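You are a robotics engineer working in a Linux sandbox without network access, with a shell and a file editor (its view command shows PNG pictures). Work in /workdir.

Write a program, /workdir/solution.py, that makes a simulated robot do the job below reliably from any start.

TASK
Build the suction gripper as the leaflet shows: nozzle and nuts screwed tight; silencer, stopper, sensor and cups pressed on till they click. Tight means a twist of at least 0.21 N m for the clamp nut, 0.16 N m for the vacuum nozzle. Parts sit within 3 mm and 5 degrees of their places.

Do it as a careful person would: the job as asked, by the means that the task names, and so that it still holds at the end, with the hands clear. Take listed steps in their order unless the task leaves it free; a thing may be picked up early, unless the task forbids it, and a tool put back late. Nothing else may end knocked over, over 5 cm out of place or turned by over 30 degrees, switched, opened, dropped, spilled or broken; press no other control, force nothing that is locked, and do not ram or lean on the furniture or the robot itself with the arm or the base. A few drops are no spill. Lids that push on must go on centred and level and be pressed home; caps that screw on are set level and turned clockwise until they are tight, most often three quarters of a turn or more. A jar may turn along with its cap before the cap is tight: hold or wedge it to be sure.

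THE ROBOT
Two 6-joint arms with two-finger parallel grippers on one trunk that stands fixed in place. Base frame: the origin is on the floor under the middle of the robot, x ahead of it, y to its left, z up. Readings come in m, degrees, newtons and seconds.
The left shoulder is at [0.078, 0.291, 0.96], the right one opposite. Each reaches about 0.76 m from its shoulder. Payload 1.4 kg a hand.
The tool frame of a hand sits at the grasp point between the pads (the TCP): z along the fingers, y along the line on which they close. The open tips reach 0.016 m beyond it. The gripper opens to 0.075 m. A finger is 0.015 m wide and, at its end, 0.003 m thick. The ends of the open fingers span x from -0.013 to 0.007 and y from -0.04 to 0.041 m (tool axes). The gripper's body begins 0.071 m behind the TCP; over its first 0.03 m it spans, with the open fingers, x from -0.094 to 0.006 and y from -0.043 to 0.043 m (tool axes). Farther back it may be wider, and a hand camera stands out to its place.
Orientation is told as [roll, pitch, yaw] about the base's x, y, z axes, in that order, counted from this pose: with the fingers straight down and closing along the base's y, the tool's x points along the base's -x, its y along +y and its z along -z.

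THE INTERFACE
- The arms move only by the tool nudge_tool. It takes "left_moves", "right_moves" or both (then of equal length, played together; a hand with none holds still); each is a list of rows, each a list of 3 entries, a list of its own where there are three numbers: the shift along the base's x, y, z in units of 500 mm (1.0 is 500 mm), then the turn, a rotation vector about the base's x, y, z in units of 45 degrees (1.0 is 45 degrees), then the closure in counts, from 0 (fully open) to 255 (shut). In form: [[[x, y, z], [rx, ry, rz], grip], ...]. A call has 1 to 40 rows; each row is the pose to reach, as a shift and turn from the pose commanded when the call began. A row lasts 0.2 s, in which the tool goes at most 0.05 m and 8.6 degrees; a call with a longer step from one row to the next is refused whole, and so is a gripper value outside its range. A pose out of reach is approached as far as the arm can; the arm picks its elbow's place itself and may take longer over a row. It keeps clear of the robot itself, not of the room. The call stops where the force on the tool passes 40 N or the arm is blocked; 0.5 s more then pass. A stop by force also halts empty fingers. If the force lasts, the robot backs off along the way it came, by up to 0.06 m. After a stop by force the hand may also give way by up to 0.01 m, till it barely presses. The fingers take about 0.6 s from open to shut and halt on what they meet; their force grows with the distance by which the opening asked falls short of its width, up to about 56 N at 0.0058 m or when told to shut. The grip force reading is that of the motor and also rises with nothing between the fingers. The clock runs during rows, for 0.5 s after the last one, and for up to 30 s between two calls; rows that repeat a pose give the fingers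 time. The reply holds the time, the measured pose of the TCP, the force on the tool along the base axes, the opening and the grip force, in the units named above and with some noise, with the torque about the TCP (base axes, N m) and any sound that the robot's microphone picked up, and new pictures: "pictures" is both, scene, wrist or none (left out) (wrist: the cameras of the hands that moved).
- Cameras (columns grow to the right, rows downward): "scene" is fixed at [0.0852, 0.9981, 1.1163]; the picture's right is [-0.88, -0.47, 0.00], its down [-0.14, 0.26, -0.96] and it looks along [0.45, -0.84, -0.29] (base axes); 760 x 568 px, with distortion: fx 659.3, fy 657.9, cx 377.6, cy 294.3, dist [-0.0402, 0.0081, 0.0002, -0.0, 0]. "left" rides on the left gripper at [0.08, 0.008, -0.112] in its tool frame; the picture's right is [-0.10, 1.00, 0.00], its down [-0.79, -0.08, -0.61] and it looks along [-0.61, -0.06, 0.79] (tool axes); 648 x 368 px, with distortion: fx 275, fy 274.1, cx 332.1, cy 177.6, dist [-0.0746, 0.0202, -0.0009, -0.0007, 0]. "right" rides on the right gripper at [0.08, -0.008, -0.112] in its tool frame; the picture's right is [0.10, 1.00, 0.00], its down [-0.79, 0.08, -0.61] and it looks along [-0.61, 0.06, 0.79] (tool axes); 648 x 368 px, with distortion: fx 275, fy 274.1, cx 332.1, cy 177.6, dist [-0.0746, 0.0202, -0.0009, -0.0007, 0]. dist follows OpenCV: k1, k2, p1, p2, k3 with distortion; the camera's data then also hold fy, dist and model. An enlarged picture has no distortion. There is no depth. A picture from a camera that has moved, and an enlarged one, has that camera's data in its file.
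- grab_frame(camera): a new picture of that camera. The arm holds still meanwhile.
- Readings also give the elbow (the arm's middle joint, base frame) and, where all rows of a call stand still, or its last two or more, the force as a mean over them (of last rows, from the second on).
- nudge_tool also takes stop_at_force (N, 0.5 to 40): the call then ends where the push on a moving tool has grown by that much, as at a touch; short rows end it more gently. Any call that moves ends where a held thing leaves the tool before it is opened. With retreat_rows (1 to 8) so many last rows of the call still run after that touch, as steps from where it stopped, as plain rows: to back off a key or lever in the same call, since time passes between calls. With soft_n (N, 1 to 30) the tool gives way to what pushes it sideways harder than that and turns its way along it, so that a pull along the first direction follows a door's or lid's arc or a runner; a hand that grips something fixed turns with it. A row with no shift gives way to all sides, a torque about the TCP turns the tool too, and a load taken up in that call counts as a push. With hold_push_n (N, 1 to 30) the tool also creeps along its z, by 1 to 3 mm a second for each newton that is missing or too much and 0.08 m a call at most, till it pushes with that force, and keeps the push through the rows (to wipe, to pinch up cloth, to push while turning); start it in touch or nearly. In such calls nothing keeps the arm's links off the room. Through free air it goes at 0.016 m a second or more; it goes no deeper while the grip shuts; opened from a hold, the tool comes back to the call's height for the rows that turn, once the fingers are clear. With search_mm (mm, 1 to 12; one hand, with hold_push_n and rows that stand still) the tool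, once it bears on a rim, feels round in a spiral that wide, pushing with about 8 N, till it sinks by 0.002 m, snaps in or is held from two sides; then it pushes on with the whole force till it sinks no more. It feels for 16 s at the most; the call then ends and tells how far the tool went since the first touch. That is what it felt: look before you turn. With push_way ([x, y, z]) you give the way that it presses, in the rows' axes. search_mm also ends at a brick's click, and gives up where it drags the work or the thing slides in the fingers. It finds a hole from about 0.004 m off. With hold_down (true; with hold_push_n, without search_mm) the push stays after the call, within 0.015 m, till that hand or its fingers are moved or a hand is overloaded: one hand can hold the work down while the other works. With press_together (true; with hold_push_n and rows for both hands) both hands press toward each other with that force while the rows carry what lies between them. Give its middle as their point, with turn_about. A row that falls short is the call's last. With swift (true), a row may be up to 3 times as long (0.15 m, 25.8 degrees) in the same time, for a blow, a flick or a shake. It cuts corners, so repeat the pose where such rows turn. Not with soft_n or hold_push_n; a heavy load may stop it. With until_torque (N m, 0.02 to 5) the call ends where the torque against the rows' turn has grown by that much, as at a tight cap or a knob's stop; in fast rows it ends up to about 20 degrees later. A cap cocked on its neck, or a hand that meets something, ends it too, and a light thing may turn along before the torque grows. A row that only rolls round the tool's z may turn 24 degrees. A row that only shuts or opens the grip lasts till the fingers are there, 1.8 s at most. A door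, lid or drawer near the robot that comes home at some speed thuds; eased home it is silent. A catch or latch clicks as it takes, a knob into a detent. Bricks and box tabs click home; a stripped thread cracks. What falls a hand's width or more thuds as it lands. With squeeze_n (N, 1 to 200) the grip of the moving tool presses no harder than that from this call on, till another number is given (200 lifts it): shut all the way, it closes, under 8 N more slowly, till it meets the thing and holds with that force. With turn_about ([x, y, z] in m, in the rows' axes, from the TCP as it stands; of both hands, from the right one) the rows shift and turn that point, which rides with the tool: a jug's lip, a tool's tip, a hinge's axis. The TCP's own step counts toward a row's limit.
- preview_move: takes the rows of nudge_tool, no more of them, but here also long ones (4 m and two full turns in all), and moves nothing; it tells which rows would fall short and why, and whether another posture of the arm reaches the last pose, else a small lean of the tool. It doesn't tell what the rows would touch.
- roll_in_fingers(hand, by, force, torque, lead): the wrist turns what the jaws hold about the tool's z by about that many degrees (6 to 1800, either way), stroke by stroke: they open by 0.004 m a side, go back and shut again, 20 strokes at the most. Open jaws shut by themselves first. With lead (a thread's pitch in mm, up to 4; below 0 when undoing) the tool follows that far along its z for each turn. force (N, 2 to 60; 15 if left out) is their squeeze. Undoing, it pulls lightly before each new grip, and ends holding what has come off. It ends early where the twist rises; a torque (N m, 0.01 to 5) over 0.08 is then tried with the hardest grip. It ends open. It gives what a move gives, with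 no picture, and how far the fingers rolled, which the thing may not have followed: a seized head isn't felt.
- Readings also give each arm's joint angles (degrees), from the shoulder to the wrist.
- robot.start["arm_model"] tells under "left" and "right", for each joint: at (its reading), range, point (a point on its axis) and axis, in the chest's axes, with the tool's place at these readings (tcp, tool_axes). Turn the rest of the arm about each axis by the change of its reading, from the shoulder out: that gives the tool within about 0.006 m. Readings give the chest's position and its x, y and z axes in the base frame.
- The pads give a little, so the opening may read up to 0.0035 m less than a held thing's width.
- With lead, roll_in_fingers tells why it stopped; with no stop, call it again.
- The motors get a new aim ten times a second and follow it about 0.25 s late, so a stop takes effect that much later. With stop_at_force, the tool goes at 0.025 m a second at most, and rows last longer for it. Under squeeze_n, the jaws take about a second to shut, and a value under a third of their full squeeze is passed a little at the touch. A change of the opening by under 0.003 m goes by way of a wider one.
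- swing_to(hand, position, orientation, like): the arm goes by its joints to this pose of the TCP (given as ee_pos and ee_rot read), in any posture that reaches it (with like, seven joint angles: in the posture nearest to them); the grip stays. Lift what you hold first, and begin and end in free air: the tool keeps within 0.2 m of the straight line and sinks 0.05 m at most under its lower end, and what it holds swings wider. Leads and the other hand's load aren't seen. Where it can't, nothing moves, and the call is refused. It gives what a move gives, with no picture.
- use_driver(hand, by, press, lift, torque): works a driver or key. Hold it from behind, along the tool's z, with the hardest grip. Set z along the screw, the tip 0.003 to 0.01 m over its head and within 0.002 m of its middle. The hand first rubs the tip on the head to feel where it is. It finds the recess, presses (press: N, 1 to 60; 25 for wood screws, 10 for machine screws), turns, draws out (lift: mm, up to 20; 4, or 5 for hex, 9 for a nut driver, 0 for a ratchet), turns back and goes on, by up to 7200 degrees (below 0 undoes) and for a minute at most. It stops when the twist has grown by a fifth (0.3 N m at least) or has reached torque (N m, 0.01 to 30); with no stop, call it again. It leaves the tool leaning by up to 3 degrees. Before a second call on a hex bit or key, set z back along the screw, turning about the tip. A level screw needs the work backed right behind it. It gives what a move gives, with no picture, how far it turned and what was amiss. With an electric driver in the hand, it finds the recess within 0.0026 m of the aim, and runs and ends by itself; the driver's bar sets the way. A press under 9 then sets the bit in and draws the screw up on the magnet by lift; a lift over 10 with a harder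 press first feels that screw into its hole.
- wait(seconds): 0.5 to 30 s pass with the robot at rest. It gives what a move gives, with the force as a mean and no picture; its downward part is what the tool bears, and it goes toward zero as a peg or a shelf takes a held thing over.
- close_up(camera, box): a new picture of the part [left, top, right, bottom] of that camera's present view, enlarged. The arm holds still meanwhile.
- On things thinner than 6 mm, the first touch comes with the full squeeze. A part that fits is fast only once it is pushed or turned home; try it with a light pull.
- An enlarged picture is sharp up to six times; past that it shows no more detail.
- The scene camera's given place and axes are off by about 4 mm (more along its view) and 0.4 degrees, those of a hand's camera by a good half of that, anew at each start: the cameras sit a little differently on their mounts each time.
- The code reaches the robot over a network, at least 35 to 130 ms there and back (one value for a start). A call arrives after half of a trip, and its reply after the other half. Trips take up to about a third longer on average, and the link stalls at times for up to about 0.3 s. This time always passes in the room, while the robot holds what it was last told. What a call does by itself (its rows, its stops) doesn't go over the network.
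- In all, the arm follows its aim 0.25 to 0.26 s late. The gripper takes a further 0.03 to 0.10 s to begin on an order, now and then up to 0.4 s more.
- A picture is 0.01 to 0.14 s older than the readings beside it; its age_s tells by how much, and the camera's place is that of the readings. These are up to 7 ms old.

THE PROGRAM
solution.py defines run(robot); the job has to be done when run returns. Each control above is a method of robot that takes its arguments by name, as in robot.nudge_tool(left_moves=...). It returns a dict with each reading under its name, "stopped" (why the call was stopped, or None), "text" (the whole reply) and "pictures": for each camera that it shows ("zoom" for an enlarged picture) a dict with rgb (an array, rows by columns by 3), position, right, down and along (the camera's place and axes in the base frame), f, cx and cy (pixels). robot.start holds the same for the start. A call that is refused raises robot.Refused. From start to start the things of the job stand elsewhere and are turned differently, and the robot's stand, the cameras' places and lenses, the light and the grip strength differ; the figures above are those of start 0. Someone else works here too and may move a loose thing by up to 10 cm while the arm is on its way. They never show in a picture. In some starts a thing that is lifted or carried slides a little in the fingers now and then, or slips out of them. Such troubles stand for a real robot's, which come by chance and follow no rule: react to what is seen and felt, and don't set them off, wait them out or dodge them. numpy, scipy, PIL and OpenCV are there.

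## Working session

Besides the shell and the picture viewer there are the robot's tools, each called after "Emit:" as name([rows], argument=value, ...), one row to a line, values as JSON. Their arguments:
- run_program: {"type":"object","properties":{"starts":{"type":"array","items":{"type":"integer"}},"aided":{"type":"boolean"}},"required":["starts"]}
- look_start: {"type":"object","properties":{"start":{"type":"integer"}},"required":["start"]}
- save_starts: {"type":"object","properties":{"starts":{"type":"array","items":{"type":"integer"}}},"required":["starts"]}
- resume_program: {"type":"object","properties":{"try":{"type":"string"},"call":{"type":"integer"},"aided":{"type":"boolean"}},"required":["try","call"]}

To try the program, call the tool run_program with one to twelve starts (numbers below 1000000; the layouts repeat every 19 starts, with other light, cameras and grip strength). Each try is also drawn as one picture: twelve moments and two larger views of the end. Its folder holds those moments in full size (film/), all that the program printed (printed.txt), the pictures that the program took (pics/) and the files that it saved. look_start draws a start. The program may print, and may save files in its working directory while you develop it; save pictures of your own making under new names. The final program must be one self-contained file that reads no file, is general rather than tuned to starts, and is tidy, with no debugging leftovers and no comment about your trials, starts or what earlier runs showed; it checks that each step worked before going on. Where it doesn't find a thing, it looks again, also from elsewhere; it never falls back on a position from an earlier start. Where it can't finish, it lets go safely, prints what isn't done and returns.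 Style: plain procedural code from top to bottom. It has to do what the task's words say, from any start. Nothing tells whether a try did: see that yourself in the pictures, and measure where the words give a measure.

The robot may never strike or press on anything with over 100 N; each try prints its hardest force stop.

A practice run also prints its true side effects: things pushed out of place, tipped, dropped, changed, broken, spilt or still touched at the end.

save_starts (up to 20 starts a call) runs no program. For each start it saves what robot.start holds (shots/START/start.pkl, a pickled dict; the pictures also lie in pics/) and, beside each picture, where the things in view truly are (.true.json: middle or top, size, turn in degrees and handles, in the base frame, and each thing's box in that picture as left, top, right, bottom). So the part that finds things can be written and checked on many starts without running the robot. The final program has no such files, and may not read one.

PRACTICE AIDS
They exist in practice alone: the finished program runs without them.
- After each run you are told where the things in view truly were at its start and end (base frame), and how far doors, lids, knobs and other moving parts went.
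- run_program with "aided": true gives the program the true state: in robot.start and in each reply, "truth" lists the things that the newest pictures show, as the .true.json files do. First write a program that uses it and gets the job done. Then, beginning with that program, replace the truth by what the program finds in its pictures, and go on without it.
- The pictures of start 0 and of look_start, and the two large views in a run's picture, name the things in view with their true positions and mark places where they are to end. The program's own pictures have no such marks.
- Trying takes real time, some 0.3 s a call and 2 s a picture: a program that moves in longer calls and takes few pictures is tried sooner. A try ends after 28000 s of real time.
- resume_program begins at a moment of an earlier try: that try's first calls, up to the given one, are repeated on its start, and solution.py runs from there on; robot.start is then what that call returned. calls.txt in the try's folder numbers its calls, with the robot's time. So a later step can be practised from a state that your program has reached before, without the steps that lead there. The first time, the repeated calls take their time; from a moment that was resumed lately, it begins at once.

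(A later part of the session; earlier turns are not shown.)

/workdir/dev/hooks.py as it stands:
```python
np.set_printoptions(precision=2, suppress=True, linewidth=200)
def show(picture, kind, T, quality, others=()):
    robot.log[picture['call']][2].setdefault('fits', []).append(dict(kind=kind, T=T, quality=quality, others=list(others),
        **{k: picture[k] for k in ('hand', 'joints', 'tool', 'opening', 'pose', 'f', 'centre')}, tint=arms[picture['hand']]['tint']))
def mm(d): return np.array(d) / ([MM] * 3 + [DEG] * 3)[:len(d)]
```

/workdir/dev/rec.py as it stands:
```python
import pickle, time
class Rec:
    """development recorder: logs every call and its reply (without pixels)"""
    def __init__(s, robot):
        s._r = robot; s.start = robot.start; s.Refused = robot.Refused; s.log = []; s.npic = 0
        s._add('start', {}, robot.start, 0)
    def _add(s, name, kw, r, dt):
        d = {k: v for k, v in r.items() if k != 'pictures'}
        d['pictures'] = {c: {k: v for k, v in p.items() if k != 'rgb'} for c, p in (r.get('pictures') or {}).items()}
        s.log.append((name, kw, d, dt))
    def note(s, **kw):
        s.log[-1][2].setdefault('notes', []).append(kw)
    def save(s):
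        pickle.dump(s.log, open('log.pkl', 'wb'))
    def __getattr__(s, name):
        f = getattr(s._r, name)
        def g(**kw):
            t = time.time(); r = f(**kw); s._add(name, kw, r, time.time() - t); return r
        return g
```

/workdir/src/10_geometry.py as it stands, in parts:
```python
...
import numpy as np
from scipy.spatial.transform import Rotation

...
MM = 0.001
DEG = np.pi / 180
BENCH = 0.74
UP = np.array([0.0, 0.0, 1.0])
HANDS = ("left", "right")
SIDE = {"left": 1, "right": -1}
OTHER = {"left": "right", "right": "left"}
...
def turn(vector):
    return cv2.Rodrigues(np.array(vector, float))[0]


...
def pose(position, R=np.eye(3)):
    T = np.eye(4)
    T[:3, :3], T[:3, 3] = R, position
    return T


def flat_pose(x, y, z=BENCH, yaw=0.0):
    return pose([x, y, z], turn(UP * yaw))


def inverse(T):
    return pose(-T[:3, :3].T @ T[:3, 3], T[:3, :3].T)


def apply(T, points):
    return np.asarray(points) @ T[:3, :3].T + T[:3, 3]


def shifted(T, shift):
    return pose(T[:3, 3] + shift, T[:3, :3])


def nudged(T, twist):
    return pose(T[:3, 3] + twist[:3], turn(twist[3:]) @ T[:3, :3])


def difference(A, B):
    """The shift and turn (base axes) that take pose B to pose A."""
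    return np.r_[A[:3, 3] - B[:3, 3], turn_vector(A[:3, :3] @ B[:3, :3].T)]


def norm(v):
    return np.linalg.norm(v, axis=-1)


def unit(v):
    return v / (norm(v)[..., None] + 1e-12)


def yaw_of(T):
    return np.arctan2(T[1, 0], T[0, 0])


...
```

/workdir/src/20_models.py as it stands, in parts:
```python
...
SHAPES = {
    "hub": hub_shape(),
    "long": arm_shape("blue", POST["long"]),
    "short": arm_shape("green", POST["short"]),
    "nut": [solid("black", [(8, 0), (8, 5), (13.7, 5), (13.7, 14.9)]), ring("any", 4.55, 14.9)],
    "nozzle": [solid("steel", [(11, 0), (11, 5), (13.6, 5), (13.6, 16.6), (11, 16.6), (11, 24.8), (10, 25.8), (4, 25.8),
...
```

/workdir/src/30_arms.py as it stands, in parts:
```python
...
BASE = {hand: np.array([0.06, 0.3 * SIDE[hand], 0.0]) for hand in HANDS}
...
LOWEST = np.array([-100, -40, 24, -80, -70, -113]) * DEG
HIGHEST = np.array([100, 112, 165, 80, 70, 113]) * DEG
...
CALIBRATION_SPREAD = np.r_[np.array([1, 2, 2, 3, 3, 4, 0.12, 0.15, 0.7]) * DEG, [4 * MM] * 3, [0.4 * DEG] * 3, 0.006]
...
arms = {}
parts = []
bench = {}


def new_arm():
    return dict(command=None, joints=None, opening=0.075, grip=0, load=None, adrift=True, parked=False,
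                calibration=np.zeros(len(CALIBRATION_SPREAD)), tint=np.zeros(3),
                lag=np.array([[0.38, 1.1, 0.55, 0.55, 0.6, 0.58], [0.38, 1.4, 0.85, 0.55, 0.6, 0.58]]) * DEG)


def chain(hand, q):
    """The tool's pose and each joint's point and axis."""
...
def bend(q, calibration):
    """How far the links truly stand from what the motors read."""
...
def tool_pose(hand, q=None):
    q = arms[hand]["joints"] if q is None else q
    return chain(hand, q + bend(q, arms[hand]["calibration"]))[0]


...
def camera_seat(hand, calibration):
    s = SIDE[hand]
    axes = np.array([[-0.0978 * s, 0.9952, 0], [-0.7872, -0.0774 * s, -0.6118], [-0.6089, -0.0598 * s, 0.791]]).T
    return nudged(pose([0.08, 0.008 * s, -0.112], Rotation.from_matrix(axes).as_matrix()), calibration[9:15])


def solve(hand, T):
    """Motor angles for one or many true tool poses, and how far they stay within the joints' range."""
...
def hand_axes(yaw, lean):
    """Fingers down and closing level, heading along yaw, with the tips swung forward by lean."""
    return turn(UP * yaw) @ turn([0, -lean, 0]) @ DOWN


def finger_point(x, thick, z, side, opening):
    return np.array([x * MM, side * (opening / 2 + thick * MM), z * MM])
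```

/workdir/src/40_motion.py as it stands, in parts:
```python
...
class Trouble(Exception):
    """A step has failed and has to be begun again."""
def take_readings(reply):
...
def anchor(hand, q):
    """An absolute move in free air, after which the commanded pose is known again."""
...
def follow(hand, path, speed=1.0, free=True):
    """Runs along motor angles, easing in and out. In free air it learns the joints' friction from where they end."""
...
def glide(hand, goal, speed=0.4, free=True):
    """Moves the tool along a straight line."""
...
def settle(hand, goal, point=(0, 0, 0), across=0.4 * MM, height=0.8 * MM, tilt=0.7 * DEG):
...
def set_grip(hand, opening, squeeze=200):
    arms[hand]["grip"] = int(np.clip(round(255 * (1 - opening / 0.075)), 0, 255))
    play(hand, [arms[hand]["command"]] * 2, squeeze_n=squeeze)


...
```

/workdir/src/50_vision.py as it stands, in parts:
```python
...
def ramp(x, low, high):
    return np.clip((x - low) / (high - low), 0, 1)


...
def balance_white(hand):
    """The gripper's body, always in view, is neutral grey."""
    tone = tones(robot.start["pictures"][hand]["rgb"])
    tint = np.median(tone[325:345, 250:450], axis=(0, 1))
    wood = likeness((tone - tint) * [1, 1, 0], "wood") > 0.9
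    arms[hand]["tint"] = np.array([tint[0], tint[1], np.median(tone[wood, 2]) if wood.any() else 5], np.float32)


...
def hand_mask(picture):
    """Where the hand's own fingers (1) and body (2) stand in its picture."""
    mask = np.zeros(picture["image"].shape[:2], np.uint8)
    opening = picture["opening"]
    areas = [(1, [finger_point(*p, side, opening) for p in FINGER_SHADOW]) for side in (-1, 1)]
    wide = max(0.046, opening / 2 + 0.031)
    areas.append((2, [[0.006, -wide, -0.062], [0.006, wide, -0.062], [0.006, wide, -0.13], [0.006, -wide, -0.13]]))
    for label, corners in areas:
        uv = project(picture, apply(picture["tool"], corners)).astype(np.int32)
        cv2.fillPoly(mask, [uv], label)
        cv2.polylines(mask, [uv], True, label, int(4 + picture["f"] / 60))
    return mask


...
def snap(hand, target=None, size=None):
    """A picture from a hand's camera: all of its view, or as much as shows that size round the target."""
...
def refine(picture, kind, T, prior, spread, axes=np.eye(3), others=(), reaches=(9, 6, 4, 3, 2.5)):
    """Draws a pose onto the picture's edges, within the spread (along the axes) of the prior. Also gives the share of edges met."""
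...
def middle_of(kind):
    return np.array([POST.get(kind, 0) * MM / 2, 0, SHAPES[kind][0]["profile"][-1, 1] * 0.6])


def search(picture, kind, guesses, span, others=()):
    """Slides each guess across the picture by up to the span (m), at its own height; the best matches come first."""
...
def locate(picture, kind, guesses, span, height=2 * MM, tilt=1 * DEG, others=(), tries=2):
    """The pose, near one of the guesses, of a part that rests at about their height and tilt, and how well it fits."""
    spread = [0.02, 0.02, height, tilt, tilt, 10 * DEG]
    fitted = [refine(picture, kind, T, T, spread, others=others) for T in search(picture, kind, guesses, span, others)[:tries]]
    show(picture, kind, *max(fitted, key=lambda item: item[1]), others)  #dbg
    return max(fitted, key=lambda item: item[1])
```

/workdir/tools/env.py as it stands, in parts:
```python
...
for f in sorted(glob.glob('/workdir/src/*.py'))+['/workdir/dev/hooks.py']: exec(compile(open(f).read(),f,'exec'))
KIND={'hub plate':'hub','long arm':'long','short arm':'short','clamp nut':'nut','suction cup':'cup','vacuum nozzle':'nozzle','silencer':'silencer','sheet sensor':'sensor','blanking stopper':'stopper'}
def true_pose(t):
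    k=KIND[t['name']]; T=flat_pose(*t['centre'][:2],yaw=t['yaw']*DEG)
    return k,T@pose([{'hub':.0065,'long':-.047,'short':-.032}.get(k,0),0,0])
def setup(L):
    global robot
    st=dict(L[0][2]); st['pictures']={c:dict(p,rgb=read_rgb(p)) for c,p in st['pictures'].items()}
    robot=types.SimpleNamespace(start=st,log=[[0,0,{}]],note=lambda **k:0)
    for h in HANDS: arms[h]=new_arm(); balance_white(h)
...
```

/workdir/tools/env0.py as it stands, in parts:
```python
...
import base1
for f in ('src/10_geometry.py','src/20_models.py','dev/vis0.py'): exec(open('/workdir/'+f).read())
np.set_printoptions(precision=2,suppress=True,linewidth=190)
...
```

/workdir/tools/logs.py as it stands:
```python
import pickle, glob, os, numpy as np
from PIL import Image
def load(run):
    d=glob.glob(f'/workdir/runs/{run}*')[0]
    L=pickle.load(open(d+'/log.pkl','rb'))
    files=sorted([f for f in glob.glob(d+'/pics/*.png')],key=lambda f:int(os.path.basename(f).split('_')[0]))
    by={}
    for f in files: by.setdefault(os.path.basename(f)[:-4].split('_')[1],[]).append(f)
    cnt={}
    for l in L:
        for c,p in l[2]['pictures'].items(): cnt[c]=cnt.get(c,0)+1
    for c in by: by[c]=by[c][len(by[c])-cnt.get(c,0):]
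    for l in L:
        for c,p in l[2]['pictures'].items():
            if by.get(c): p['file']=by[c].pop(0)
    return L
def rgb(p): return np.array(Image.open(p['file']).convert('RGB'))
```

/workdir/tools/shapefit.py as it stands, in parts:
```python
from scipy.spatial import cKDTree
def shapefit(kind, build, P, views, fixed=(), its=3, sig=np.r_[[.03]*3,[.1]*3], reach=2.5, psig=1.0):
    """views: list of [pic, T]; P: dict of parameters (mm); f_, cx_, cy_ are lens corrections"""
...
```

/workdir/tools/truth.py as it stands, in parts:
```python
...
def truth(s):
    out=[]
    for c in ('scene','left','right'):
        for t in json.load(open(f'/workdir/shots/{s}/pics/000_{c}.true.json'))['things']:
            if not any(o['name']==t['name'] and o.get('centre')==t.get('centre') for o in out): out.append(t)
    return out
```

View /tmp/m.png

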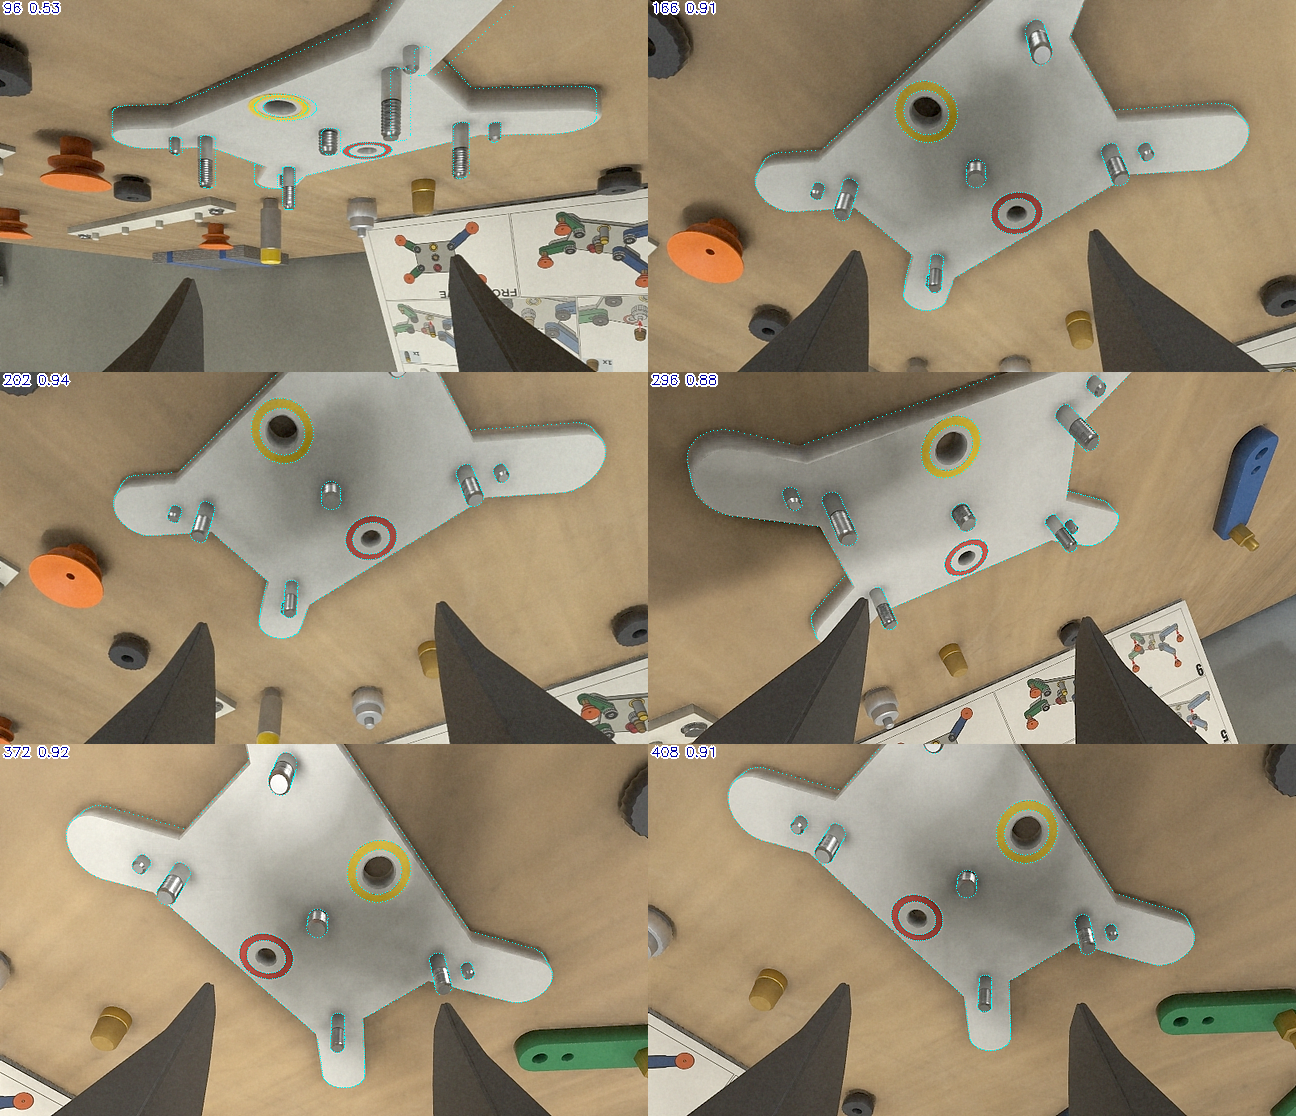

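```bash
cd /workdir && python3 - <<'E'
import re
s=open('src/10_geometry.py').read()
s=s.replace("from scipy.spatial.transform import Rotation","from scipy.spatial import cKDTree\nfrom scipy.spatial.transform import Rotation")
s=s.replace("""def apply(T, points):
    return np.asarray(points) @ T[:3, :3].T + T[:3, 3]
""","""def apply(T, points):
    return np.asarray(points) @ T[:3, :3].T + T[:3, 3]


def apply_each(poses, points):
    return points @ poses[:, :3, :3].transpose(0, 2, 1) + poses[:, None, :3, 3]
""")
open('src/10_geometry.py','w').write(s)
s=open('src/20_models.py').read()
s+='''

def surface(kind, step):
    """Points spread over a part, about a step apart."""
    points = []
    for part in SHAPES[kind]:
        profile = part["profile"]
        if len(profile) > 1:
            profile = np.vstack([[0, profile[0, 1]], profile, [0, profile[-1, 1]]])
            along = np.r_[0, np.cumsum(norm(np.diff(profile, axis=0)))]
            r, z = (np.interp(np.r_[along, np.arange(0, along[-1], step)], along, v)[:, None, None] for v in profile.T)
            hx, hy = part["half"]
            lid = [[x, y, profile[-1, 1]] for x in np.arange(-hx, hx + 1e-9, step) for y in np.arange(-hy, hy + 1e-9, step)]
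            points.append(apply(part["frame"], np.vstack([(part["core"] + r * part["out"] + z * UP).reshape(-1, 3), lid])))
    points = np.vstack(points)
    return points[np.unique(np.floor(points / step), axis=0, return_index=True)[1]]


FINE = {kind: surface(kind, 2 * MM) for kind in SHAPES}
COARSE = {kind: surface(kind, 7 * MM) for kind in SHAPES}
'''
open('src/20_models.py','w').write(s)
s=open('src/30_arms.py').read()
s=s.replace("bench = {}\n","bench = {}\nsightings = []\n")
open('src/30_arms.py','w').write(s)
s=open('src/50_vision.py').read()
s=s.replace("wide = max(0.046, opening / 2 + 0.031)","wide = max(0.06, opening / 2 + 0.031)")
open('src/50_vision.py','w').write(s)
E
cat > src/45_travel.py <<'E'


# ---------------------------------------------------------------- keeping clear

SAFE = BENCH + 0.09


def box_edges(x, y, z, step):
    axes = [np.linspace(a, b, int(abs(b - a) / step) + 2) for a, b in (x, y, z)]
    points = np.stack(np.meshgrid(*axes), -1).reshape(-1, 3)
    return points[((points == points.min(0)) | (points == points.max(0))).any(1)] * MM


def finger_cloud(opening):
    points = []
    for z in (15.5, 12, 8, 3, -3, -10, -18, -27, -38, -50, -62):
        far = np.interp(-z, [-15.5, -2, 9, 28, 62], [-3, -14, -23, -37, -60])
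        thick = np.interp(-z, [-15.5, 13, 50, 62], [2.7, 7.3, 23.4, 29])
        points += [finger_point(x, t, z, side, opening) for x in np.linspace(far, 7.3, 4) for t in (0, thick) for side in (-1, 1)]
    return np.array(points)


BODY = {hand: np.vstack([box_edges((-94, 6), (-52, 52), (-68, -100), 22), box_edges((-80, -8), (-36, 36), (-125, -200), 30),
                         box_edges((62, 104), (8 * SIDE[hand] - 22, 8 * SIDE[hand] + 22), (-100, -140), 15),
                         box_edges((0, 50), (-8, 8), (-118, -128), 20)]) for hand in HANDS}


def hand_cloud(hand, opening, load=None):
    """Points on a hand, and on what it holds: (kind, pose in the tool's frame)."""
    held = [apply(load[1], COARSE[load[0]])] if load else []
    return np.vstack([finger_cloud(opening), BODY[hand], *held])


def present_cloud(hand):
    part = arms[hand]["load"]
    return hand_cloud(hand, arms[hand]["opening"], part and (part["kind"], part["in hand"]))


def obstacles(*left_out):
    clouds = [apply(part["pose"], FINE[part["kind"]]) for part in parts
              if part["state"] in ("loose", "mounted") and not any(part is other for other in left_out)]
    return cKDTree(np.vstack([bench["fixtures"], *clouds]))


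def clearance(poses, cloud, tree, enough=0.02):
    """For each pose, how near a cloud of points comes to the obstacles."""
    points = apply_each(poses, cloud)
    near = points[..., 2] < tree.maxes[2] + enough
    distance = np.full(near.shape, enough)
    distance[near] = np.minimum(tree.query(points[near], distance_upper_bound=enough)[0], enough)
    return distance.min(1)


def raised(hand, q, rise):
    """Motor angles that put the tool higher, leaning it no more than the joints require."""
    if rise <= 0:
        return q
    T = shifted(tool_pose(hand, q), UP * rise)
    across = np.cross(unit((T[:3, 3] - BASE[hand]) * [1, 1, 0]), UP)
    leans = np.arange(-30, 61, 2) * DEG
    options, room = solve(hand, np.array([nudged(T, np.r_[0, 0, 0, across * lean]) for lean in leans]))
    return np.clip(options[np.argmin(np.abs(leans) - 30 * np.minimum(room, 0))], LOWEST, HIGHEST)


def travel(hand, goal, safe=SAFE, speed=1.0):
    """Goes up to a safe height, across, and down to the goal."""
    arm, cloud = arms[hand], present_cloud(hand)

    def depth(q):
        return safe - apply(tool_pose(hand, q), cloud)[:, 2].min()

    def climb(q):
        return [raised(hand, q, depth(q) * share) for share in np.linspace(0, 1, 6)]

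    if arm["adrift"] and depth(arm["joints"]) > -0.04:
        follow(hand, climb(arm["joints"]) + [raised(hand, arm["joints"], depth(arm["joints"]) + 0.05)], 0.5, free=False)
    if arm["adrift"]:
        anchor(hand, np.clip(arm["joints"], LOWEST, HIGHEST))
    up, down = climb(arm["joints"]), climb(np.clip(solve(hand, goal)[0], LOWEST, HIGHEST))[::-1]
    follow(hand, up + [raised(hand, q, depth(q)) for q in np.linspace(up[-1], down[0], 12)] + down, speed)


def park(hand):
    """Folds an arm away to its own side."""
    if not arms[hand]["parked"]:
        travel(hand, tool_pose(hand, np.array([35 * SIDE[hand], 8, 105, 60, 0, 0]) * DEG))
        arms[hand]["parked"] = True


def viewpoint(hand, target, distance=0.22, lean=0, roll=0, safe=SAFE):
    """The tool pose nearest to these wishes (degrees) from which the hand's camera sees the target beyond the fingertips."""
    seat = camera_seat(hand, arms[hand]["calibration"])
    heading = np.arctan2(*(target - BASE[hand])[1::-1])
    choices = np.array([(d, a, b) for d in distance + np.arange(0, 0.3, 0.02) for a in lean + np.arange(-30, 51, 5) for b in (roll, roll / 2)])
    poses = np.array([pose(target, hand_axes(heading, a * DEG) @ turn(UP * b * DEG)) @ pose(-apply(seat, [0, -0.3 * d, 0.95 * d])) for d, a, b in choices])
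    points = apply_each(poses, present_cloud(hand))
    room = np.minimum(solve(hand, poses)[1] - 3 * DEG, 10 * np.minimum(points[..., 2].min(1) - safe, own_clearance(points)))
    cost = np.abs(choices - [distance, lean, roll]) @ [300, 1, 0.5] + 1e3 * (room < 0) * (1 - room)
    return poses[cost.argmin()]


def own_clearance(points):
    """How far each set of points stays from the robot's platform."""
    return np.maximum(points[..., 0] - 0.16, points[..., 2] - 0.93).min(-1)
E
cat > src/60_calibration.py <<'E'


# ---------------------------------------------------------------- calibrating the arms on the hub plate

def as_seen(picture, T):
    """A pose in the camera's frame, at the lens's nominal focal length."""
    seen = inverse(picture["pose"]) @ T
    seen[2, 3] /= 1 + arms[picture["hand"]]["calibration"][15]
    return seen


def sight_fingers(hand):
    """Where the camera sees its own fingertips tells how it sits on the hand."""
    T = tool_pose(hand)
    picture = snap(hand, T[:3, 3], 0.063)
    along = picture["pose"][:3, 2]
    guesses = search(picture, "fingers", [shifted(T, along * step * MM) for step in (-9, -6, -3, 0, 3, 6, 9)], 0.01)
    spread = [0.01] * 3 + [0.3 * DEG] * 3
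    found, quality = max((refine(picture, "fingers", G, G, spread) for G in guesses[:3]), key=lambda item: item[1])
    show(picture, "fingers", found, quality)  #dbg
    if quality > 0.5:
        sightings.append(dict(hand=hand, seen=as_seen(picture, found), stand=None))
    return quality > 0.5


def sighting_error(sighting, calibration, stand):
    hand, seen = sighting["hand"], sighting["seen"].copy()
    seen[2, 3] *= 1 + calibration[15]
    in_tool = camera_seat(hand, calibration) @ seen
    if stand is None:
        return in_tool[:3, 3] / (0.3 * MM)
    T = chain(hand, sighting["joints"] + bend(sighting["joints"], calibration))[0] @ in_tool
    return difference(T, flat_pose(stand[0], stand[1], BENCH, stand[2])) / np.repeat([0.6 * MM, 0.2 * DEG], 3)


def calibrate():
    """Fits both arms' calibrations, and each place where the hub has stood, to all sightings so far."""
    size, stands = len(CALIBRATION_SPREAD), bench["stands"]
    x = np.concatenate([arms[hand]["calibration"] for hand in HANDS] + stands)
    prior = np.r_[np.tile(CALIBRATION_SPREAD, 2) ** -2, np.zeros(3 * len(stands))]
    for tolerance in (100, 20, 6, 4):
        A, b = np.diag(prior + 1e-3), -prior * x
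        for sighting in sightings:
            slots = HANDS.index(sighting["hand"]) * size + np.arange(size)
            if sighting["stand"] is not None:
                slots = np.r_[slots, 2 * size + 3 * sighting["stand"] + np.arange(3)]
            errors = np.array([sighting_error(sighting, v[:size], v[size:] if len(v) > size else None)
                               for v in x[slots] + 1e-5 * np.eye(len(slots) + 1, len(slots), -1)])
            J, weight = (errors[1:] - errors[0]) / 1e-5, 1 / (1 + (norm(errors[0]) / tolerance) ** 2) ** 2
            A[np.ix_(slots, slots)] += weight * J @ J.T
            b[slots] -= weight * J @ errors[0]
            sighting["error"] = errors[0]  #dbg
        x += np.linalg.solve(A, b)
    for k, hand in enumerate(HANDS):
        arms[hand]["calibration"] = x[k * size:(k + 1) * size]
    stands[:] = x[2 * size:].reshape(-1, 3)


def standing(*left_out):
    return [(part["kind"], part["pose"]) for part in parts
            if part["state"] in ("loose", "mounted") and not any(part is other for other in left_out)]


def sight_hub(hand, rough):
    """Adds a measurement of the hub from where the hand is; rough as long as the arm is not yet calibrated."""
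    hub = parts[0]
    picture = snap(hand, hub["pose"][:3, 3], 0.24 if rough else 0.2)
    guesses = [hub["pose"] @ flat_pose(0, 0, z, yaw * DEG) for z in (-0.02, 0, 0.02) for yaw in (-8, 0, 8) if rough or z == yaw == 0]
    T, quality = locate(picture, "hub", guesses, 0.06 if rough else 0.025, height=0.03, tilt=6 * DEG)
    T, quality = refine(picture, "hub", T, T, [0.03] * 3 + [0.1] * 3)
    show(picture, "hub", T, quality)  #dbg
    if quality > 0.68:
        sightings.append(dict(hand=hand, joints=picture["joints"], seen=as_seen(picture, T), stand=len(bench["stands"]) - 1))
        calibrate()
        x, y, yaw = bench["stands"][-1]
        hub["pose"] = flat_pose(x, y, BENCH, yaw)
    return quality > 0.68


def study_hub(hand, views):
    """Looks at the hub from several postures, each given as distance, lean and roll."""
    park(OTHER[hand])
    good = 0
    for distance, lean, roll in views:
        rough = sum(sighting["hand"] == hand for sighting in sightings) < 4
        safe = SAFE + 0.02 * rough
        travel(hand, viewpoint(hand, parts[0]["pose"][:3, 3], distance, lean, roll, safe), safe)
        good += sight_hub(hand, rough)
    return good
E
cat > /tmp/t3.py <<'E'
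exec(open('/workdir/tools/env.py').read())
print({k:(len(FINE[k]),len(COARSE[k])) for k in FINE}, len(hand_cloud('left',.05)))
L=load_log('005_start8'); setup(L)
k,H=true_pose(L[0][2]['truth'][0])
R=pickle.load(open('/tmp/hubviews.pkl','rb'))
bench['stands']=[np.array([H[0,3]+.01,H[1,3],yaw_of(H)+.05])]
allv=[dict(hand=h,joints=q,seen=T,stand=0) for h,q,T,qq in R if qq>.7]
for h in HANDS: sightings+= [s for s in allv if s['hand']==h][:8]
t=time.time(); calibrate(); print(time.time()-t)
for h in HANDS:
    print(arms[h]['calibration']/np.r_[[DEG]*9,[MM]*3,[DEG]*3,.01])
    E=np.array([sighting_error(s,arms[h]['calibration'],bench['stands'][0]) for s in allv if s['hand']==h])*np.repeat([.6,.2],3)
    print(np.sqrt((E**2).mean(0)),np.abs(E).max(0))
print(bench['stands'][0]-[H[0,3],H[1,3],yaw_of(H)])
t=time.time(); V=viewpoint('left',H[:3,3]); print(time.time()-t, V)
for s in range(19):
    T=truth(s); o=[]
    for t in T:
        if t['name'] in('hub plate','vacuum nozzle'): o.append('%s %.2f %.2f y%d d%.2f'%(t['name'][:3],*t['centre'][:2],t['yaw'],min(norm(np.array(t['centre'][:2])-BASE[h][:2]) for h in HANDS)))
    print(s,o, 'far',sum(min(norm(np.array(t['centre'][:2])-BASE[h][:2]) for h in HANDS)>.48 for t in T))
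E
python3 /tmp/t3.py
```

```text
{'hub': (10836, 808), 'long': (2730, 200), 'short': (2130, 164), 'nut': (560, 44), 'nozzle': (868, 60), 'silencer': (488, 48), 'stopper': (420, 40), 'sensor': (1128, 84), 'cup': (1084, 104)} 396
0.7062606811523438
[-0.37 -0.11  0.06 -2.68 -0.65  4.41 -0.03 -0.05 -0.27 -2.43 -1.43 -0.77  0.03 -0.03 -0.02  0.23]
[0.81 0.58 0.18 0.11 0.19 0.19] [1.83 1.76 0.42 0.22 0.42 0.38]
[-0.92  0.    0.37 -0.65 -1.15  2.25 -0.05  0.01 -0.16 -0.15  1.58  0.5  -0.11  0.11 -0.06  0.12]
[0.58 0.55 0.34 0.14 0.1  0.25] [1.35 1.46 0.68 0.27 0.26 0.47]
[ 0.01 -0.01 -0.02]
0.037625789642333984 [[-0.8   0.6   0.    0.4 ]
 [ 0.6   0.8   0.    0.05]
 [ 0.    0.   -1.    0.85]
 [ 0.    0.    0.    1.  ]]
0 ['hub 0.51 0.16 y-90 d0.47', 'vac 0.66 0.10 y-27 d0.63'] far 8
1 ['hub 0.44 0.09 y87 d0.43', 'vac 0.66 -0.03 y114 d0.66'] far 4
2 ['hub 0.56 0.07 y166 d0.55', 'vac 0.38 -0.05 y-162 d0.41'] far 7
3 ['hub 0.44 -0.03 y-110 d0.46', 'vac 0.27 -0.30 y86 d0.21'] far 5
4 ['hub 0.57 0.18 y8 d0.52', 'vac 0.69 -0.06 y-45 d0.68'] far 7
5 ['hub 0.59 0.01 y-90 d0.61', 'vac 0.46 0.04 y143 d0.48'] far 6
6 ['hub 0.44 0.01 y-23 d0.48', 'vac 0.52 -0.31 y92 d0.46'] far 3
7 ['hub 0.56 0.08 y22 d0.54', 'vac 0.48 -0.36 y28 d0.42'] far 10
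8 ['hub 0.41 0.05 y-88 d0.43', 'vac 0.59 -0.05 y-51 d0.58'] far 5
9 ['hub 0.45 0.24 y175 d0.39', 'vac 0.63 0.12 y-92 d0.60'] far 9
10 ['hub 0.61 0.04 y98 d0.61', 'vac 0.40 -0.28 y-60 d0.34'] far 5
11 ['hub 0.61 0.12 y-88 d0.58', 'vac 0.65 -0.34 y-16 d0.59'] far 8
12 ['hub 0.52 0.26 y-90 d0.46', 'vac 0.35 -0.14 y-47 d0.33'] far 5
13 ['hub 0.61 0.08 y-99 d0.60', 'vac 0.80 -0.34 y101 d0.74'] far 7
14 ['hub 0.43 -0.06 y89 d0.44', 'vac 0.74 -0.32 y-7 d0.68'] far 5
15 ['hub 0.51 0.04 y180 d0.52', 'vac 0.47 -0.28 y106 d0.41'] far 4
16 ['hub 0.48 0.06 y-15 d0.49', 'vac 0.66 -0.18 y60 d0.61'] far 7
17 ['hub 0.53 0.03 y90 d0.54', 'vac 0.65 -0.21 y89 d0.60'] far 5
18 ['hub 0.50 0.15 y-88 d0.47', 'vac 0.35 -0.37 y-50 d0.30'] far 2
```

```bash
cd /workdir && cat > src/80_handling.py <<'E'


# ---------------------------------------------------------------- picking up and putting down

# Where the pads take each part (mm): along it, height, width there, and whether it is round there.
GRIPS = {"hub": [(0, 21, 10, True)], "nut": [(0, 10, 27.4, True)], "nozzle": [(0, 11, 27.2, True)],
         "silencer": [(0, 13, 18.4, True)], "stopper": [(0, 20, 18, True)], "cup": [(0, 22, 40, True)],
         "sensor": [(0, 28, 19, True), (0, 42, 19, True)],
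         "long": [(18, 9.5, 25.5, False), (50, 9.5, 25.5, False), (POST["long"], 24, 14, True)],
         "short": [(18, 9.5, 25.5, False), (POST["short"], 24, 14, True)]}
PAD = np.array([0, 0, 9 * MM])
TURNS = np.array([flat_pose(0, 0, 0, yaw) for yaw in np.arange(0, 360, 10) * DEG])


def upright(T):
    return T[2, 2] > np.cos(15 * DEG)


def effort(hand, poses, opening, tree):
    """A cost for each pose of the hand; infinite where it can't go."""
    q, room = solve(hand, poses)
    cost = np.full(len(poses), np.inf)
    ok = np.flatnonzero(room > 0)
    fingers = finger_cloud(opening)
    body = apply_each(poses[ok], BODY[hand])
    ok = ok[(body[..., 2].min(1) > BENCH + 4 * MM) & (own_clearance(body) > 0) & (apply_each(poses[ok], fingers)[..., 2].min(1) > BENCH + MM)]
    gap = np.minimum(clearance(poses[ok], BODY[hand], tree, 0.03) - 0.01, np.minimum.reduce(
        [clearance(pose(UP * rise) @ poses[ok], fingers, tree) for rise in (0, 0.012, 0.025)]))
    cost[ok] = np.where(gap > 2 * MM, 0.012 / np.maximum(gap, MM), np.inf) + (q[ok, 5] ** 2 + q[ok, 4] ** 2) / 2 + 2 * ramp(room[ok], 8 * DEG, 0)
    return cost


def grasps(hand, part):
    """The ways in which a hand can take a part, easiest first."""
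    T, tree, found = part["pose"], obstacles(part), []
    axis = T[:3, 0] if upright(T) else T[:3, 2]
    for rank, (along, height, width, is_round) in enumerate(GRIPS[part["kind"]]):
        place = flat_pose(*apply(T, [along * MM, 0, height * MM]), np.arctan2(axis[1], axis[0]))
        for turns in [TURNS] if is_round and upright(T) else [TURNS[:1], TURNS[18:19]]:
            for lean in (-30, -20, -10, 0, 7, 14, 21, 28, 35, 40, 44, 48, 52, 56):
                poses = place @ turns @ pose([0, 0, 0], hand_axes(0, lean * DEG)) @ pose(-PAD)
                openings = np.array([width + 18, width + 7]) * MM
                costs = np.array([effort(hand, poses, opening, tree) + extra for opening, extra in zip(openings, (0, 1.5))])
                k, best = np.unravel_index(costs.argmin(), costs.shape)
                if np.isfinite(costs.min()):
                    found.append(dict(hand=hand, hold=inverse(poses[best]) @ T, opening=openings[k], width=width * MM, lean=lean,
                                      rank=rank, cost=costs.min() + rank + abs(lean) / 10))
    return sorted(found, key=lambda grasp: grasp["cost"])


def size_of(kind):
    return np.ptp(FINE[kind], axis=0).max()


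def observe(hand, part, span):
    """Brings a resting part's pose up to date from the hand's camera, if it still lies within the span."""
    kind, T = part["kind"], part["pose"]
    picture = snap(hand, apply(T, middle_of(kind)), size_of(kind) * 0.9 + 2 * span + 0.02)
    turns = (0, -12, 12) if span > 0.015 and (kind in POST or not upright(T)) else (0,)
    guesses = [nudged(T @ pose(middle_of(kind)), np.r_[0, 0, 0, UP * yaw * DEG]) @ pose(-middle_of(kind)) for yaw in turns]
    found, quality = locate(picture, kind, guesses, span, 1 * MM, (0.3 if upright(T) else 3) * DEG, standing(part))
    if quality > 0.5:
        part["pose"] = found if not upright(T) else flat_pose(*found[:3, 3], yaw_of(found if kind in POST or kind == "hub" else T))
    return quality > 0.5


def look_at_load(hand):
    """Measures how the part sits between the fingers."""
    part, tool = arms[hand]["load"], tool_pose(hand)
    kind, T = part["kind"], tool @ part["in hand"]
    picture = snap(hand, apply(T, middle_of(kind)), size_of(kind) + 0.025)
    spread = np.array([3 * MM, 0.5 * MM, 1 * MM, 0.5 * DEG, 3 * DEG, 1 * DEG])
    found, quality = refine(picture, kind, T, T, spread, tool[:3, :3], reaches=(16, 10, 6, 4, 3, 2.5))
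    show(picture, kind, found, quality)  #dbg
    print("   in hand %.2f" % quality, mm(difference(inverse(tool) @ found, part["in hand"])))  #dbg
    part["in hand"] = inverse(tool) @ found


def pick_up(part, grasp, squeeze=200):
    hand, planned = grasp["hand"], part["pose"]

    def goal(rise=0.0):
        return shifted(part["pose"] @ inverse(grasp["hold"]), UP * rise)

    def look(span):
        if not observe(hand, part, span):
            part["state"] = "lost"
            raise Trouble("the %s is no longer where it was" % part["kind"])
        print("   seen", mm(difference(part["pose"], planned)))  #dbg
        if norm(difference(part["pose"], planned) * np.repeat([1, 0.04], 3)) > 0.008:
            raise Trouble("the %s lies differently than planned" % part["kind"])

    park(OTHER[hand])
    set_grip(hand, grasp["opening"])
    top = apply(planned, FINE[part["kind"]])[:, 2].max()
    tips = apply(goal(), finger_cloud(0))[:, 2].min()
    travel(hand, tool_pose(hand, raised(hand, solve(hand, goal())[0], SAFE - tips)))
    look(0.02)
    glide(hand, tool_pose(hand, raised(hand, solve(hand, goal())[0], top + 0.01 - tips)))
    look(0.008)
    glide(hand, goal(), 0.25)
    look(0.005)
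    settle(hand, goal(), PAD, 0.6 * MM, 0.7 * MM, 0.6 * DEG)
    set_grip(hand, 0, squeeze)
    print("   width %.1f" % (arms[hand]["opening"] / MM), mm(difference(tool_pose(hand), goal())))  #dbg
    hold = inverse(tool_pose(hand)) @ part["pose"]
    hold[1, 3] = grasp["hold"][1, 3]
    part.update({"state": "held", "in hand": hold, "width": arms[hand]["opening"]})
    arms[hand]["load"] = part


def let_go(hand, opening, state):
    part = arms[hand]["load"]
    part.update(state=state, pose=tool_pose(hand) @ part["in hand"])
    set_grip(hand, opening)
    arms[hand]["load"] = None
E
cat > dev/aid.py <<'E'
import traceback
KIND={'hub plate':'hub','long arm':'long','short arm':'short','clamp nut':'nut','suction cup':'cup','vacuum nozzle':'nozzle','silencer':'silencer','sheet sensor':'sensor','blanking stopper':'stopper'}
def true_pose(t):
    k=KIND[t['name']]; T=flat_pose(*t['centre'][:2],yaw=t['yaw']*DEG)
    return k,T@pose([{'hub':.0065,'long':-.047,'short':-.032}.get(k,0),0,0])
def begin(r):
    global robot
    robot=Rec(r)
    if STATE:
        import base64,zlib
        a,p,b,s,lens=pickle.loads(zlib.decompress(base64.b64decode(STATE)))
        arms.update(a); parts[:]=p; bench.update(b); sightings[:]=s
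        robot.start=dict(r.start,pictures={h:dict(lens[h],rgb=np.zeros((368,648,3),'u1')) for h in HANDS})
        take_readings(robot.wait(seconds=0.5))
        return True
    for h in HANDS: arms[h]=new_arm(); balance_white(h)
    take_readings(robot.start)
def checkpoint(name):
    take_readings(robot.wait(seconds=0.5))
    lens={h:{k:v for k,v in robot.start['pictures'][h].items() if k!='rgb'} for h in HANDS}
    pickle.dump((arms,parts,bench,sightings,lens),open('state_%s.pkl'%name,'wb'))
    print('== checkpoint',name,'call',len(robot.log)-1)
def aided_start():
    for t in robot.start['truth']:
        if t['name'] in KIND:
            k,T=true_pose(t); parts.append(dict(kind=k,pose=T,state='loose'))
    parts.sort(key=lambda p:p['kind']!='hub')
    H=parts[0]['pose']; bench.update(fixtures=np.array([[2,2,.74]]),stands=[np.array([H[0,3],H[1,3],yaw_of(H)])])
    for h in HANDS: sight_fingers(h)
    calibrate()
    for h in HANDS:
        print(h,study_hub(h,[(.3,15,0),(.24,0,50),(.24,0,-50),(.22,0,0),(.3,40,0),(.22,15,90),(.22,15,-90),(.36,25,0)]))
        print(arms[h]['calibration']/np.r_[[DEG]*9,[MM]*3,[DEG]*3,.01])
    print(np.array([norm(s['error']) for s in sightings]), mm(difference(parts[0]['pose'],H)))
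def run(r):
    try:
        experiment(begin(r))
    except Exception:
        print(traceback.format_exc()[-1200:])
    finally:
        robot.save()
E
cat > tools/build.py <<'E'
import sys, glob, base64, zlib
src=''.join(open(f).read() for f in sorted(glob.glob('/workdir/src/*.py')))
if sys.argv[1]=='final':
    out=''.join(l for l in src.splitlines(True) if not l.rstrip().endswith('#dbg'))
else:
    st=[f for f in sys.argv[1:] if f.endswith('.pkl')]
    out=src+'\n'+open('/workdir/dev/rec.py').read()+open('/workdir/dev/hooks.py').read()+''.join(open(f).read() for f in sys.argv[1:] if f not in st)
    out+='\nSTATE=%r\n'%(base64.b64encode(zlib.compress(open(st[0],'rb').read())) if st else None)
open('/workdir/solution.py','w').write(out); compile(out,'solution.py','exec')
E
cat > dev/e1.py <<'E'
def experiment(resumed):
    aided_start(); checkpoint('cal')
    part=[p for p in parts if p['kind']=='nozzle'][0]
    t=time.time(); G=grasps('right',part); print(time.time()-t,[(g['lean'],round(g['cost'],1)) for g in G])
    g=[g for g in G if g['lean']==0][0]; h='right'
    try: pick_up(part,g)
    except Trouble as e: print(e); pick_up(part,g)
    look_at_load(h)
    glide(h,shifted(tool_pose(h),UP*.03)); look_at_load(h)
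    checkpoint('held')
E
python3 tools/build.py dev/aid.py dev/e1.py
```

```text
(no output)
```

Emit:
run_program(starts=[3,6], aided=true)

```text
start 3: the program ran to its end; ended at 110 s after 53 calls; force stops 0; side effects: none; picture: runs/009_start3/film.png
truly, at the start (base frame, m): hub plate middle [0.437, -0.034, 0.759], turned -110.0 degrees; long arm middle [0.608, 0.114, 0.76], turned 106.0 degrees; long arm middle [0.509, 0.321, 0.76], turned 13.0 degrees; short arm middle [0.464, 0.203, 0.76], turned 58.0 degrees; short arm middle [0.3, 0.316, 0.76], turned 15.0 degrees; clamp nut middle [0.295, 0.18, 0.747], turned 59.0 degrees; suction cup middle [0.467, -0.421, 0.753], turned 137.0 degrees; clamp nut middle [0.467, -0.197, 0.747], turned 173.0 degrees; suction cup middle [0.604, -0.548, 0.753], turned -129.0 degrees; clamp nut middle [0.264, -0.155, 0.747], turned -110.0 degrees; suction cup middle [0.604, -0.102, 0.753], turned -79.0 degrees; clamp nut middle [0.283, 0.033, 0.747], turned 98.0 degrees; suction cup middle [0.33, -0.317, 0.753], turned -104.0 degrees; vacuum nozzle middle [0.268, -0.3, 0.757], turned 86.0 degrees; silencer middle [0.631, -0.285, 0.752], turned 147.0 degrees; sheet sensor middle [0.575, -0.012, 0.769], turned -79.0 degrees
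truly, at the end (base frame, m): hub plate middle [0.437, -0.034, 0.759], turned -110.0 degrees; long arm middle [0.608, 0.114, 0.76], turned 106.0 degrees; long arm middle [0.509, 0.321, 0.76], turned 13.0 degrees; short arm middle [0.464, 0.203, 0.76], turned 58.0 degrees; short arm middle [0.3, 0.316, 0.76], turned 15.0 degrees; clamp nut middle [0.295, 0.18, 0.747], turned 59.0 degrees; suction cup middle [0.467, -0.421, 0.753], turned 137.0 degrees; clamp nut middle [0.467, -0.197, 0.747], turned 173.0 degrees; suction cup middle [0.604, -0.548, 0.753], turned -129.0 degrees; clamp nut middle [0.264, -0.155, 0.747], turned -110.0 degrees; suction cup middle [0.604, -0.102, 0.753], turned -79.0 degrees; clamp nut middle [0.283, 0.033, 0.747], turned 98.0 degrees; suction cup middle [0.33, -0.317, 0.753], turned -104.0 degrees; vacuum nozzle middle [0.268, -0.3, 0.757], turned 86.0 degrees; silencer middle [0.631, -0.285, 0.752], turned 147.0 degrees; sheet sensor middle [0.575, -0.012, 0.769], turned -79.0 degrees
left 8
[ 0.   -0.31  0.3  -0.74 -1.47  1.61 -0.01 -0.04  0.09  0.42 -0.62  0.3  -0.2  -0.26  0.01  0.42]
right 8
[-0.42 -0.27  0.16  0.26 -0.58  2.52 -0.02 -0.01  0.09  0.41 -0.26  1.75  0.08 -0.23 -0.12  0.24]
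[0.79 0.59 0.76 1.02 0.71 3.04 2.23 0.9  0.93 0.75 1.18 0.66 2.23 0.72 1.6  1.39 1.78 1.34] [ 2.   -6.01  0.    0.    0.   -0.37]
== checkpoint cal call 41
0.3841428756713867 [(0, np.float64(0.6)), (-10, np.float64(1.7)), (7, np.float64(2.0)), (14, np.float64(2.6)), (-20, np.float64(3.1)), (21, np.float64(3.5)), (-30, np.float64(4.4)), (28, np.float64(4.4)), (35, np.float64(5.3)), (40, np.float64(6.0)), (44, np.float64(6.6)), (48, np.float64(7.2))]
   seen [-1.42 -5.02  0.07  0.    0.    0.  ]
   seen [-1.5  -4.61  0.43  0.    0.    0.  ]
the nozzle is no longer where it was
   seen [-0.24 -0.54 -0.26  0.    0.    0.  ]
Traceback (most recent call last):
  File "solution.py", line 1078, in experiment
    try: pick_up(part,g)
         ~~~~~~~^^^^^^^^
  File "solution.py", line 992, in pick_up
    look(0.005)
    ~~~~^^^^^^^
  File "solution.py", line 978, in look
    raise Trouble("the %s is no longer where it was" % part["kind"])
<run_path>.Trouble: the nozzle is no longer where it was

During handling of the above exception, another exception occurred:

Traceback (most recent call last):
  File "solution.py", line 1068, in run
    experiment(begin(r))
    ~~~~~~~~~~^^^^^^^^^^
  File "solution.py", line 1079, in experiment
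    except Trouble as e: print(e); pick_up(part,g)
                                   ~~~~~~~^^^^^^^^
  File "solution.py", line 990, in pick_up
    look(0.008)
    ~~~~^^^^^^^
  File "solution.py", line 978, in look
    raise Trouble("the %s is no longer where it was" % part["kind"])
<run_path>.Trouble: the nozzle is no longer where it was

start 6: the program ran to its end; ended at 105 s after 51 calls; force stops 0; side effects: none; picture: runs/009_start6/film.png
truly, at the start (base frame, m): hub plate middle [0.439, 0.013, 0.759], turned -23.0 degrees; long arm middle [0.466, 0.229, 0.76], turned 96.0 degrees; long arm middle [0.263, 0.202, 0.76], turned 76.0 degrees; short arm middle [0.463, 0.457, 0.76], turned 71.0 degrees; short arm middle [0.625, 0.309, 0.76], turned 121.0 degrees; clamp nut middle [0.334, 0.346, 0.747], turned 118.0 degrees; suction cup middle [0.441, -0.362, 0.753], turned -110.0 degrees; clamp nut middle [0.402, 0.182, 0.747], turned 168.0 degrees; suction cup middle [0.649, -0.345, 0.753], turned -35.0 degrees; clamp nut middle [0.385, 0.282, 0.747], turned 128.0 degrees; suction cup middle [0.431, -0.155, 0.753], turned 149.0 degrees; clamp nut middle [0.296, -0.237, 0.747], turned -175.0 degrees; suction cup middle [0.61, -0.433, 0.753], turned 121.0 degrees; vacuum nozzle middle [0.524, -0.309, 0.757], turned 92.0 degrees; silencer middle [0.275, -0.083, 0.752], turned -145.0 degrees; sheet sensor middle [0.468, -0.296, 0.769], turned 17.0 degrees
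truly, at the end (base frame, m): hub plate middle [0.439, 0.013, 0.759], turned -23.0 degrees; long arm middle [0.466, 0.229, 0.76], turned 96.0 degrees; long arm middle [0.263, 0.202, 0.76], turned 76.0 degrees; short arm middle [0.463, 0.457, 0.76], turned 71.0 degrees; short arm middle [0.625, 0.309, 0.76], turned 121.0 degrees; clamp nut middle [0.334, 0.346, 0.747], turned 118.0 degrees; suction cup middle [0.441, -0.362, 0.753], turned -110.0 degrees; clamp nut middle [0.402, 0.182, 0.747], turned 168.0 degrees; suction cup middle [0.649, -0.345, 0.753], turned -35.0 degrees; clamp nut middle [0.385, 0.282, 0.747], turned 128.0 degrees; suction cup middle [0.431, -0.155, 0.753], turned 149.0 degrees; clamp nut middle [0.296, -0.237, 0.747], turned -175.0 degrees; suction cup middle [0.61, -0.433, 0.753], turned 121.0 degrees; vacuum nozzle middle [0.524, -0.309, 0.757], turned 92.0 degrees; silencer middle [0.275, -0.083, 0.752], turned -145.0 degrees; sheet sensor middle [0.468, -0.296, 0.769], turned 17.0 degrees
left 8
[-0.   -0.15 -0.3  -2.44  0.09  0.25 -0.01 -0.01  0.14  1.98  1.35 -1.65  0.04 -0.31  0.07  0.29]
right 8
[-1.27  0.22 -0.34  1.38 -1.37  1.43 -0.06 -0.01  0.01 -3.75  1.1   2.54 -0.23 -0.23 -0.1   0.4 ]
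[0.67 0.5  1.25 1.55 0.83 0.96 1.51 1.21 1.33 1.96 1.09 0.49 1.12 0.64 1.2  1.11 0.96 1.15] [  5.   -12.18   0.     0.     0.    -2.04]
== checkpoint cal call 41
0.47632408142089844 [(0, np.float64(0.6)), (7, np.float64(1.3)), (-10, np.float64(1.9)), (14, np.float64(2.0)), (21, np.float64(2.8)), (-20, np.float64(3.5)), (28, np.float64(4.0)), (-30, np.float64(4.8)), (35, np.float64(5.7)), (40, np.float64(6.3)), (44, np.float64(6.7)), (48, np.float64(7.1))]
   seen [ -5.55 -16.45  -0.3    0.     0.     0.  ]
the nozzle lies differently than planned
   seen [ 0.41 -0.71  0.06  0.    0.    0.  ]
   seen [-0.2  -0.35  0.28  0.    0.    0.  ]
Traceback (most recent call last):
  File "solution.py", line 1078, in experiment
    try: pick_up(part,g)
         ~~~~~~~^^^^^^^^
  File "solution.py", line 988, in pick_up
    look(0.02)
    ~~~~^^^^^^
  File "solution.py", line 981, in look
    raise Trouble("the %s lies differently than planned" % part["kind"])
<run_path>.Trouble: the nozzle lies differently than planned

During handling of the above exception, another exception occurred:

Traceback (most recent call last):
  File "solution.py", line 1068, in run
    experiment(begin(r))
    ~~~~~~~~~~^^^^^^^^^^
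  File "solution.py", line 1079, in experiment
    except Trouble as e: print(e); pick_up(part,g)
                                   ~~~~~~~^^^^^^^^
  File "solution.py", line 992, in pick_up
    look(0.005)
    ~~~~^^^^^^^
  File "solution.py", line 978, in look
    raise Trouble("the %s is no longer where it was" % part["kind"])
<run_path>.Trouble: the nozzle is no longer where it was
```

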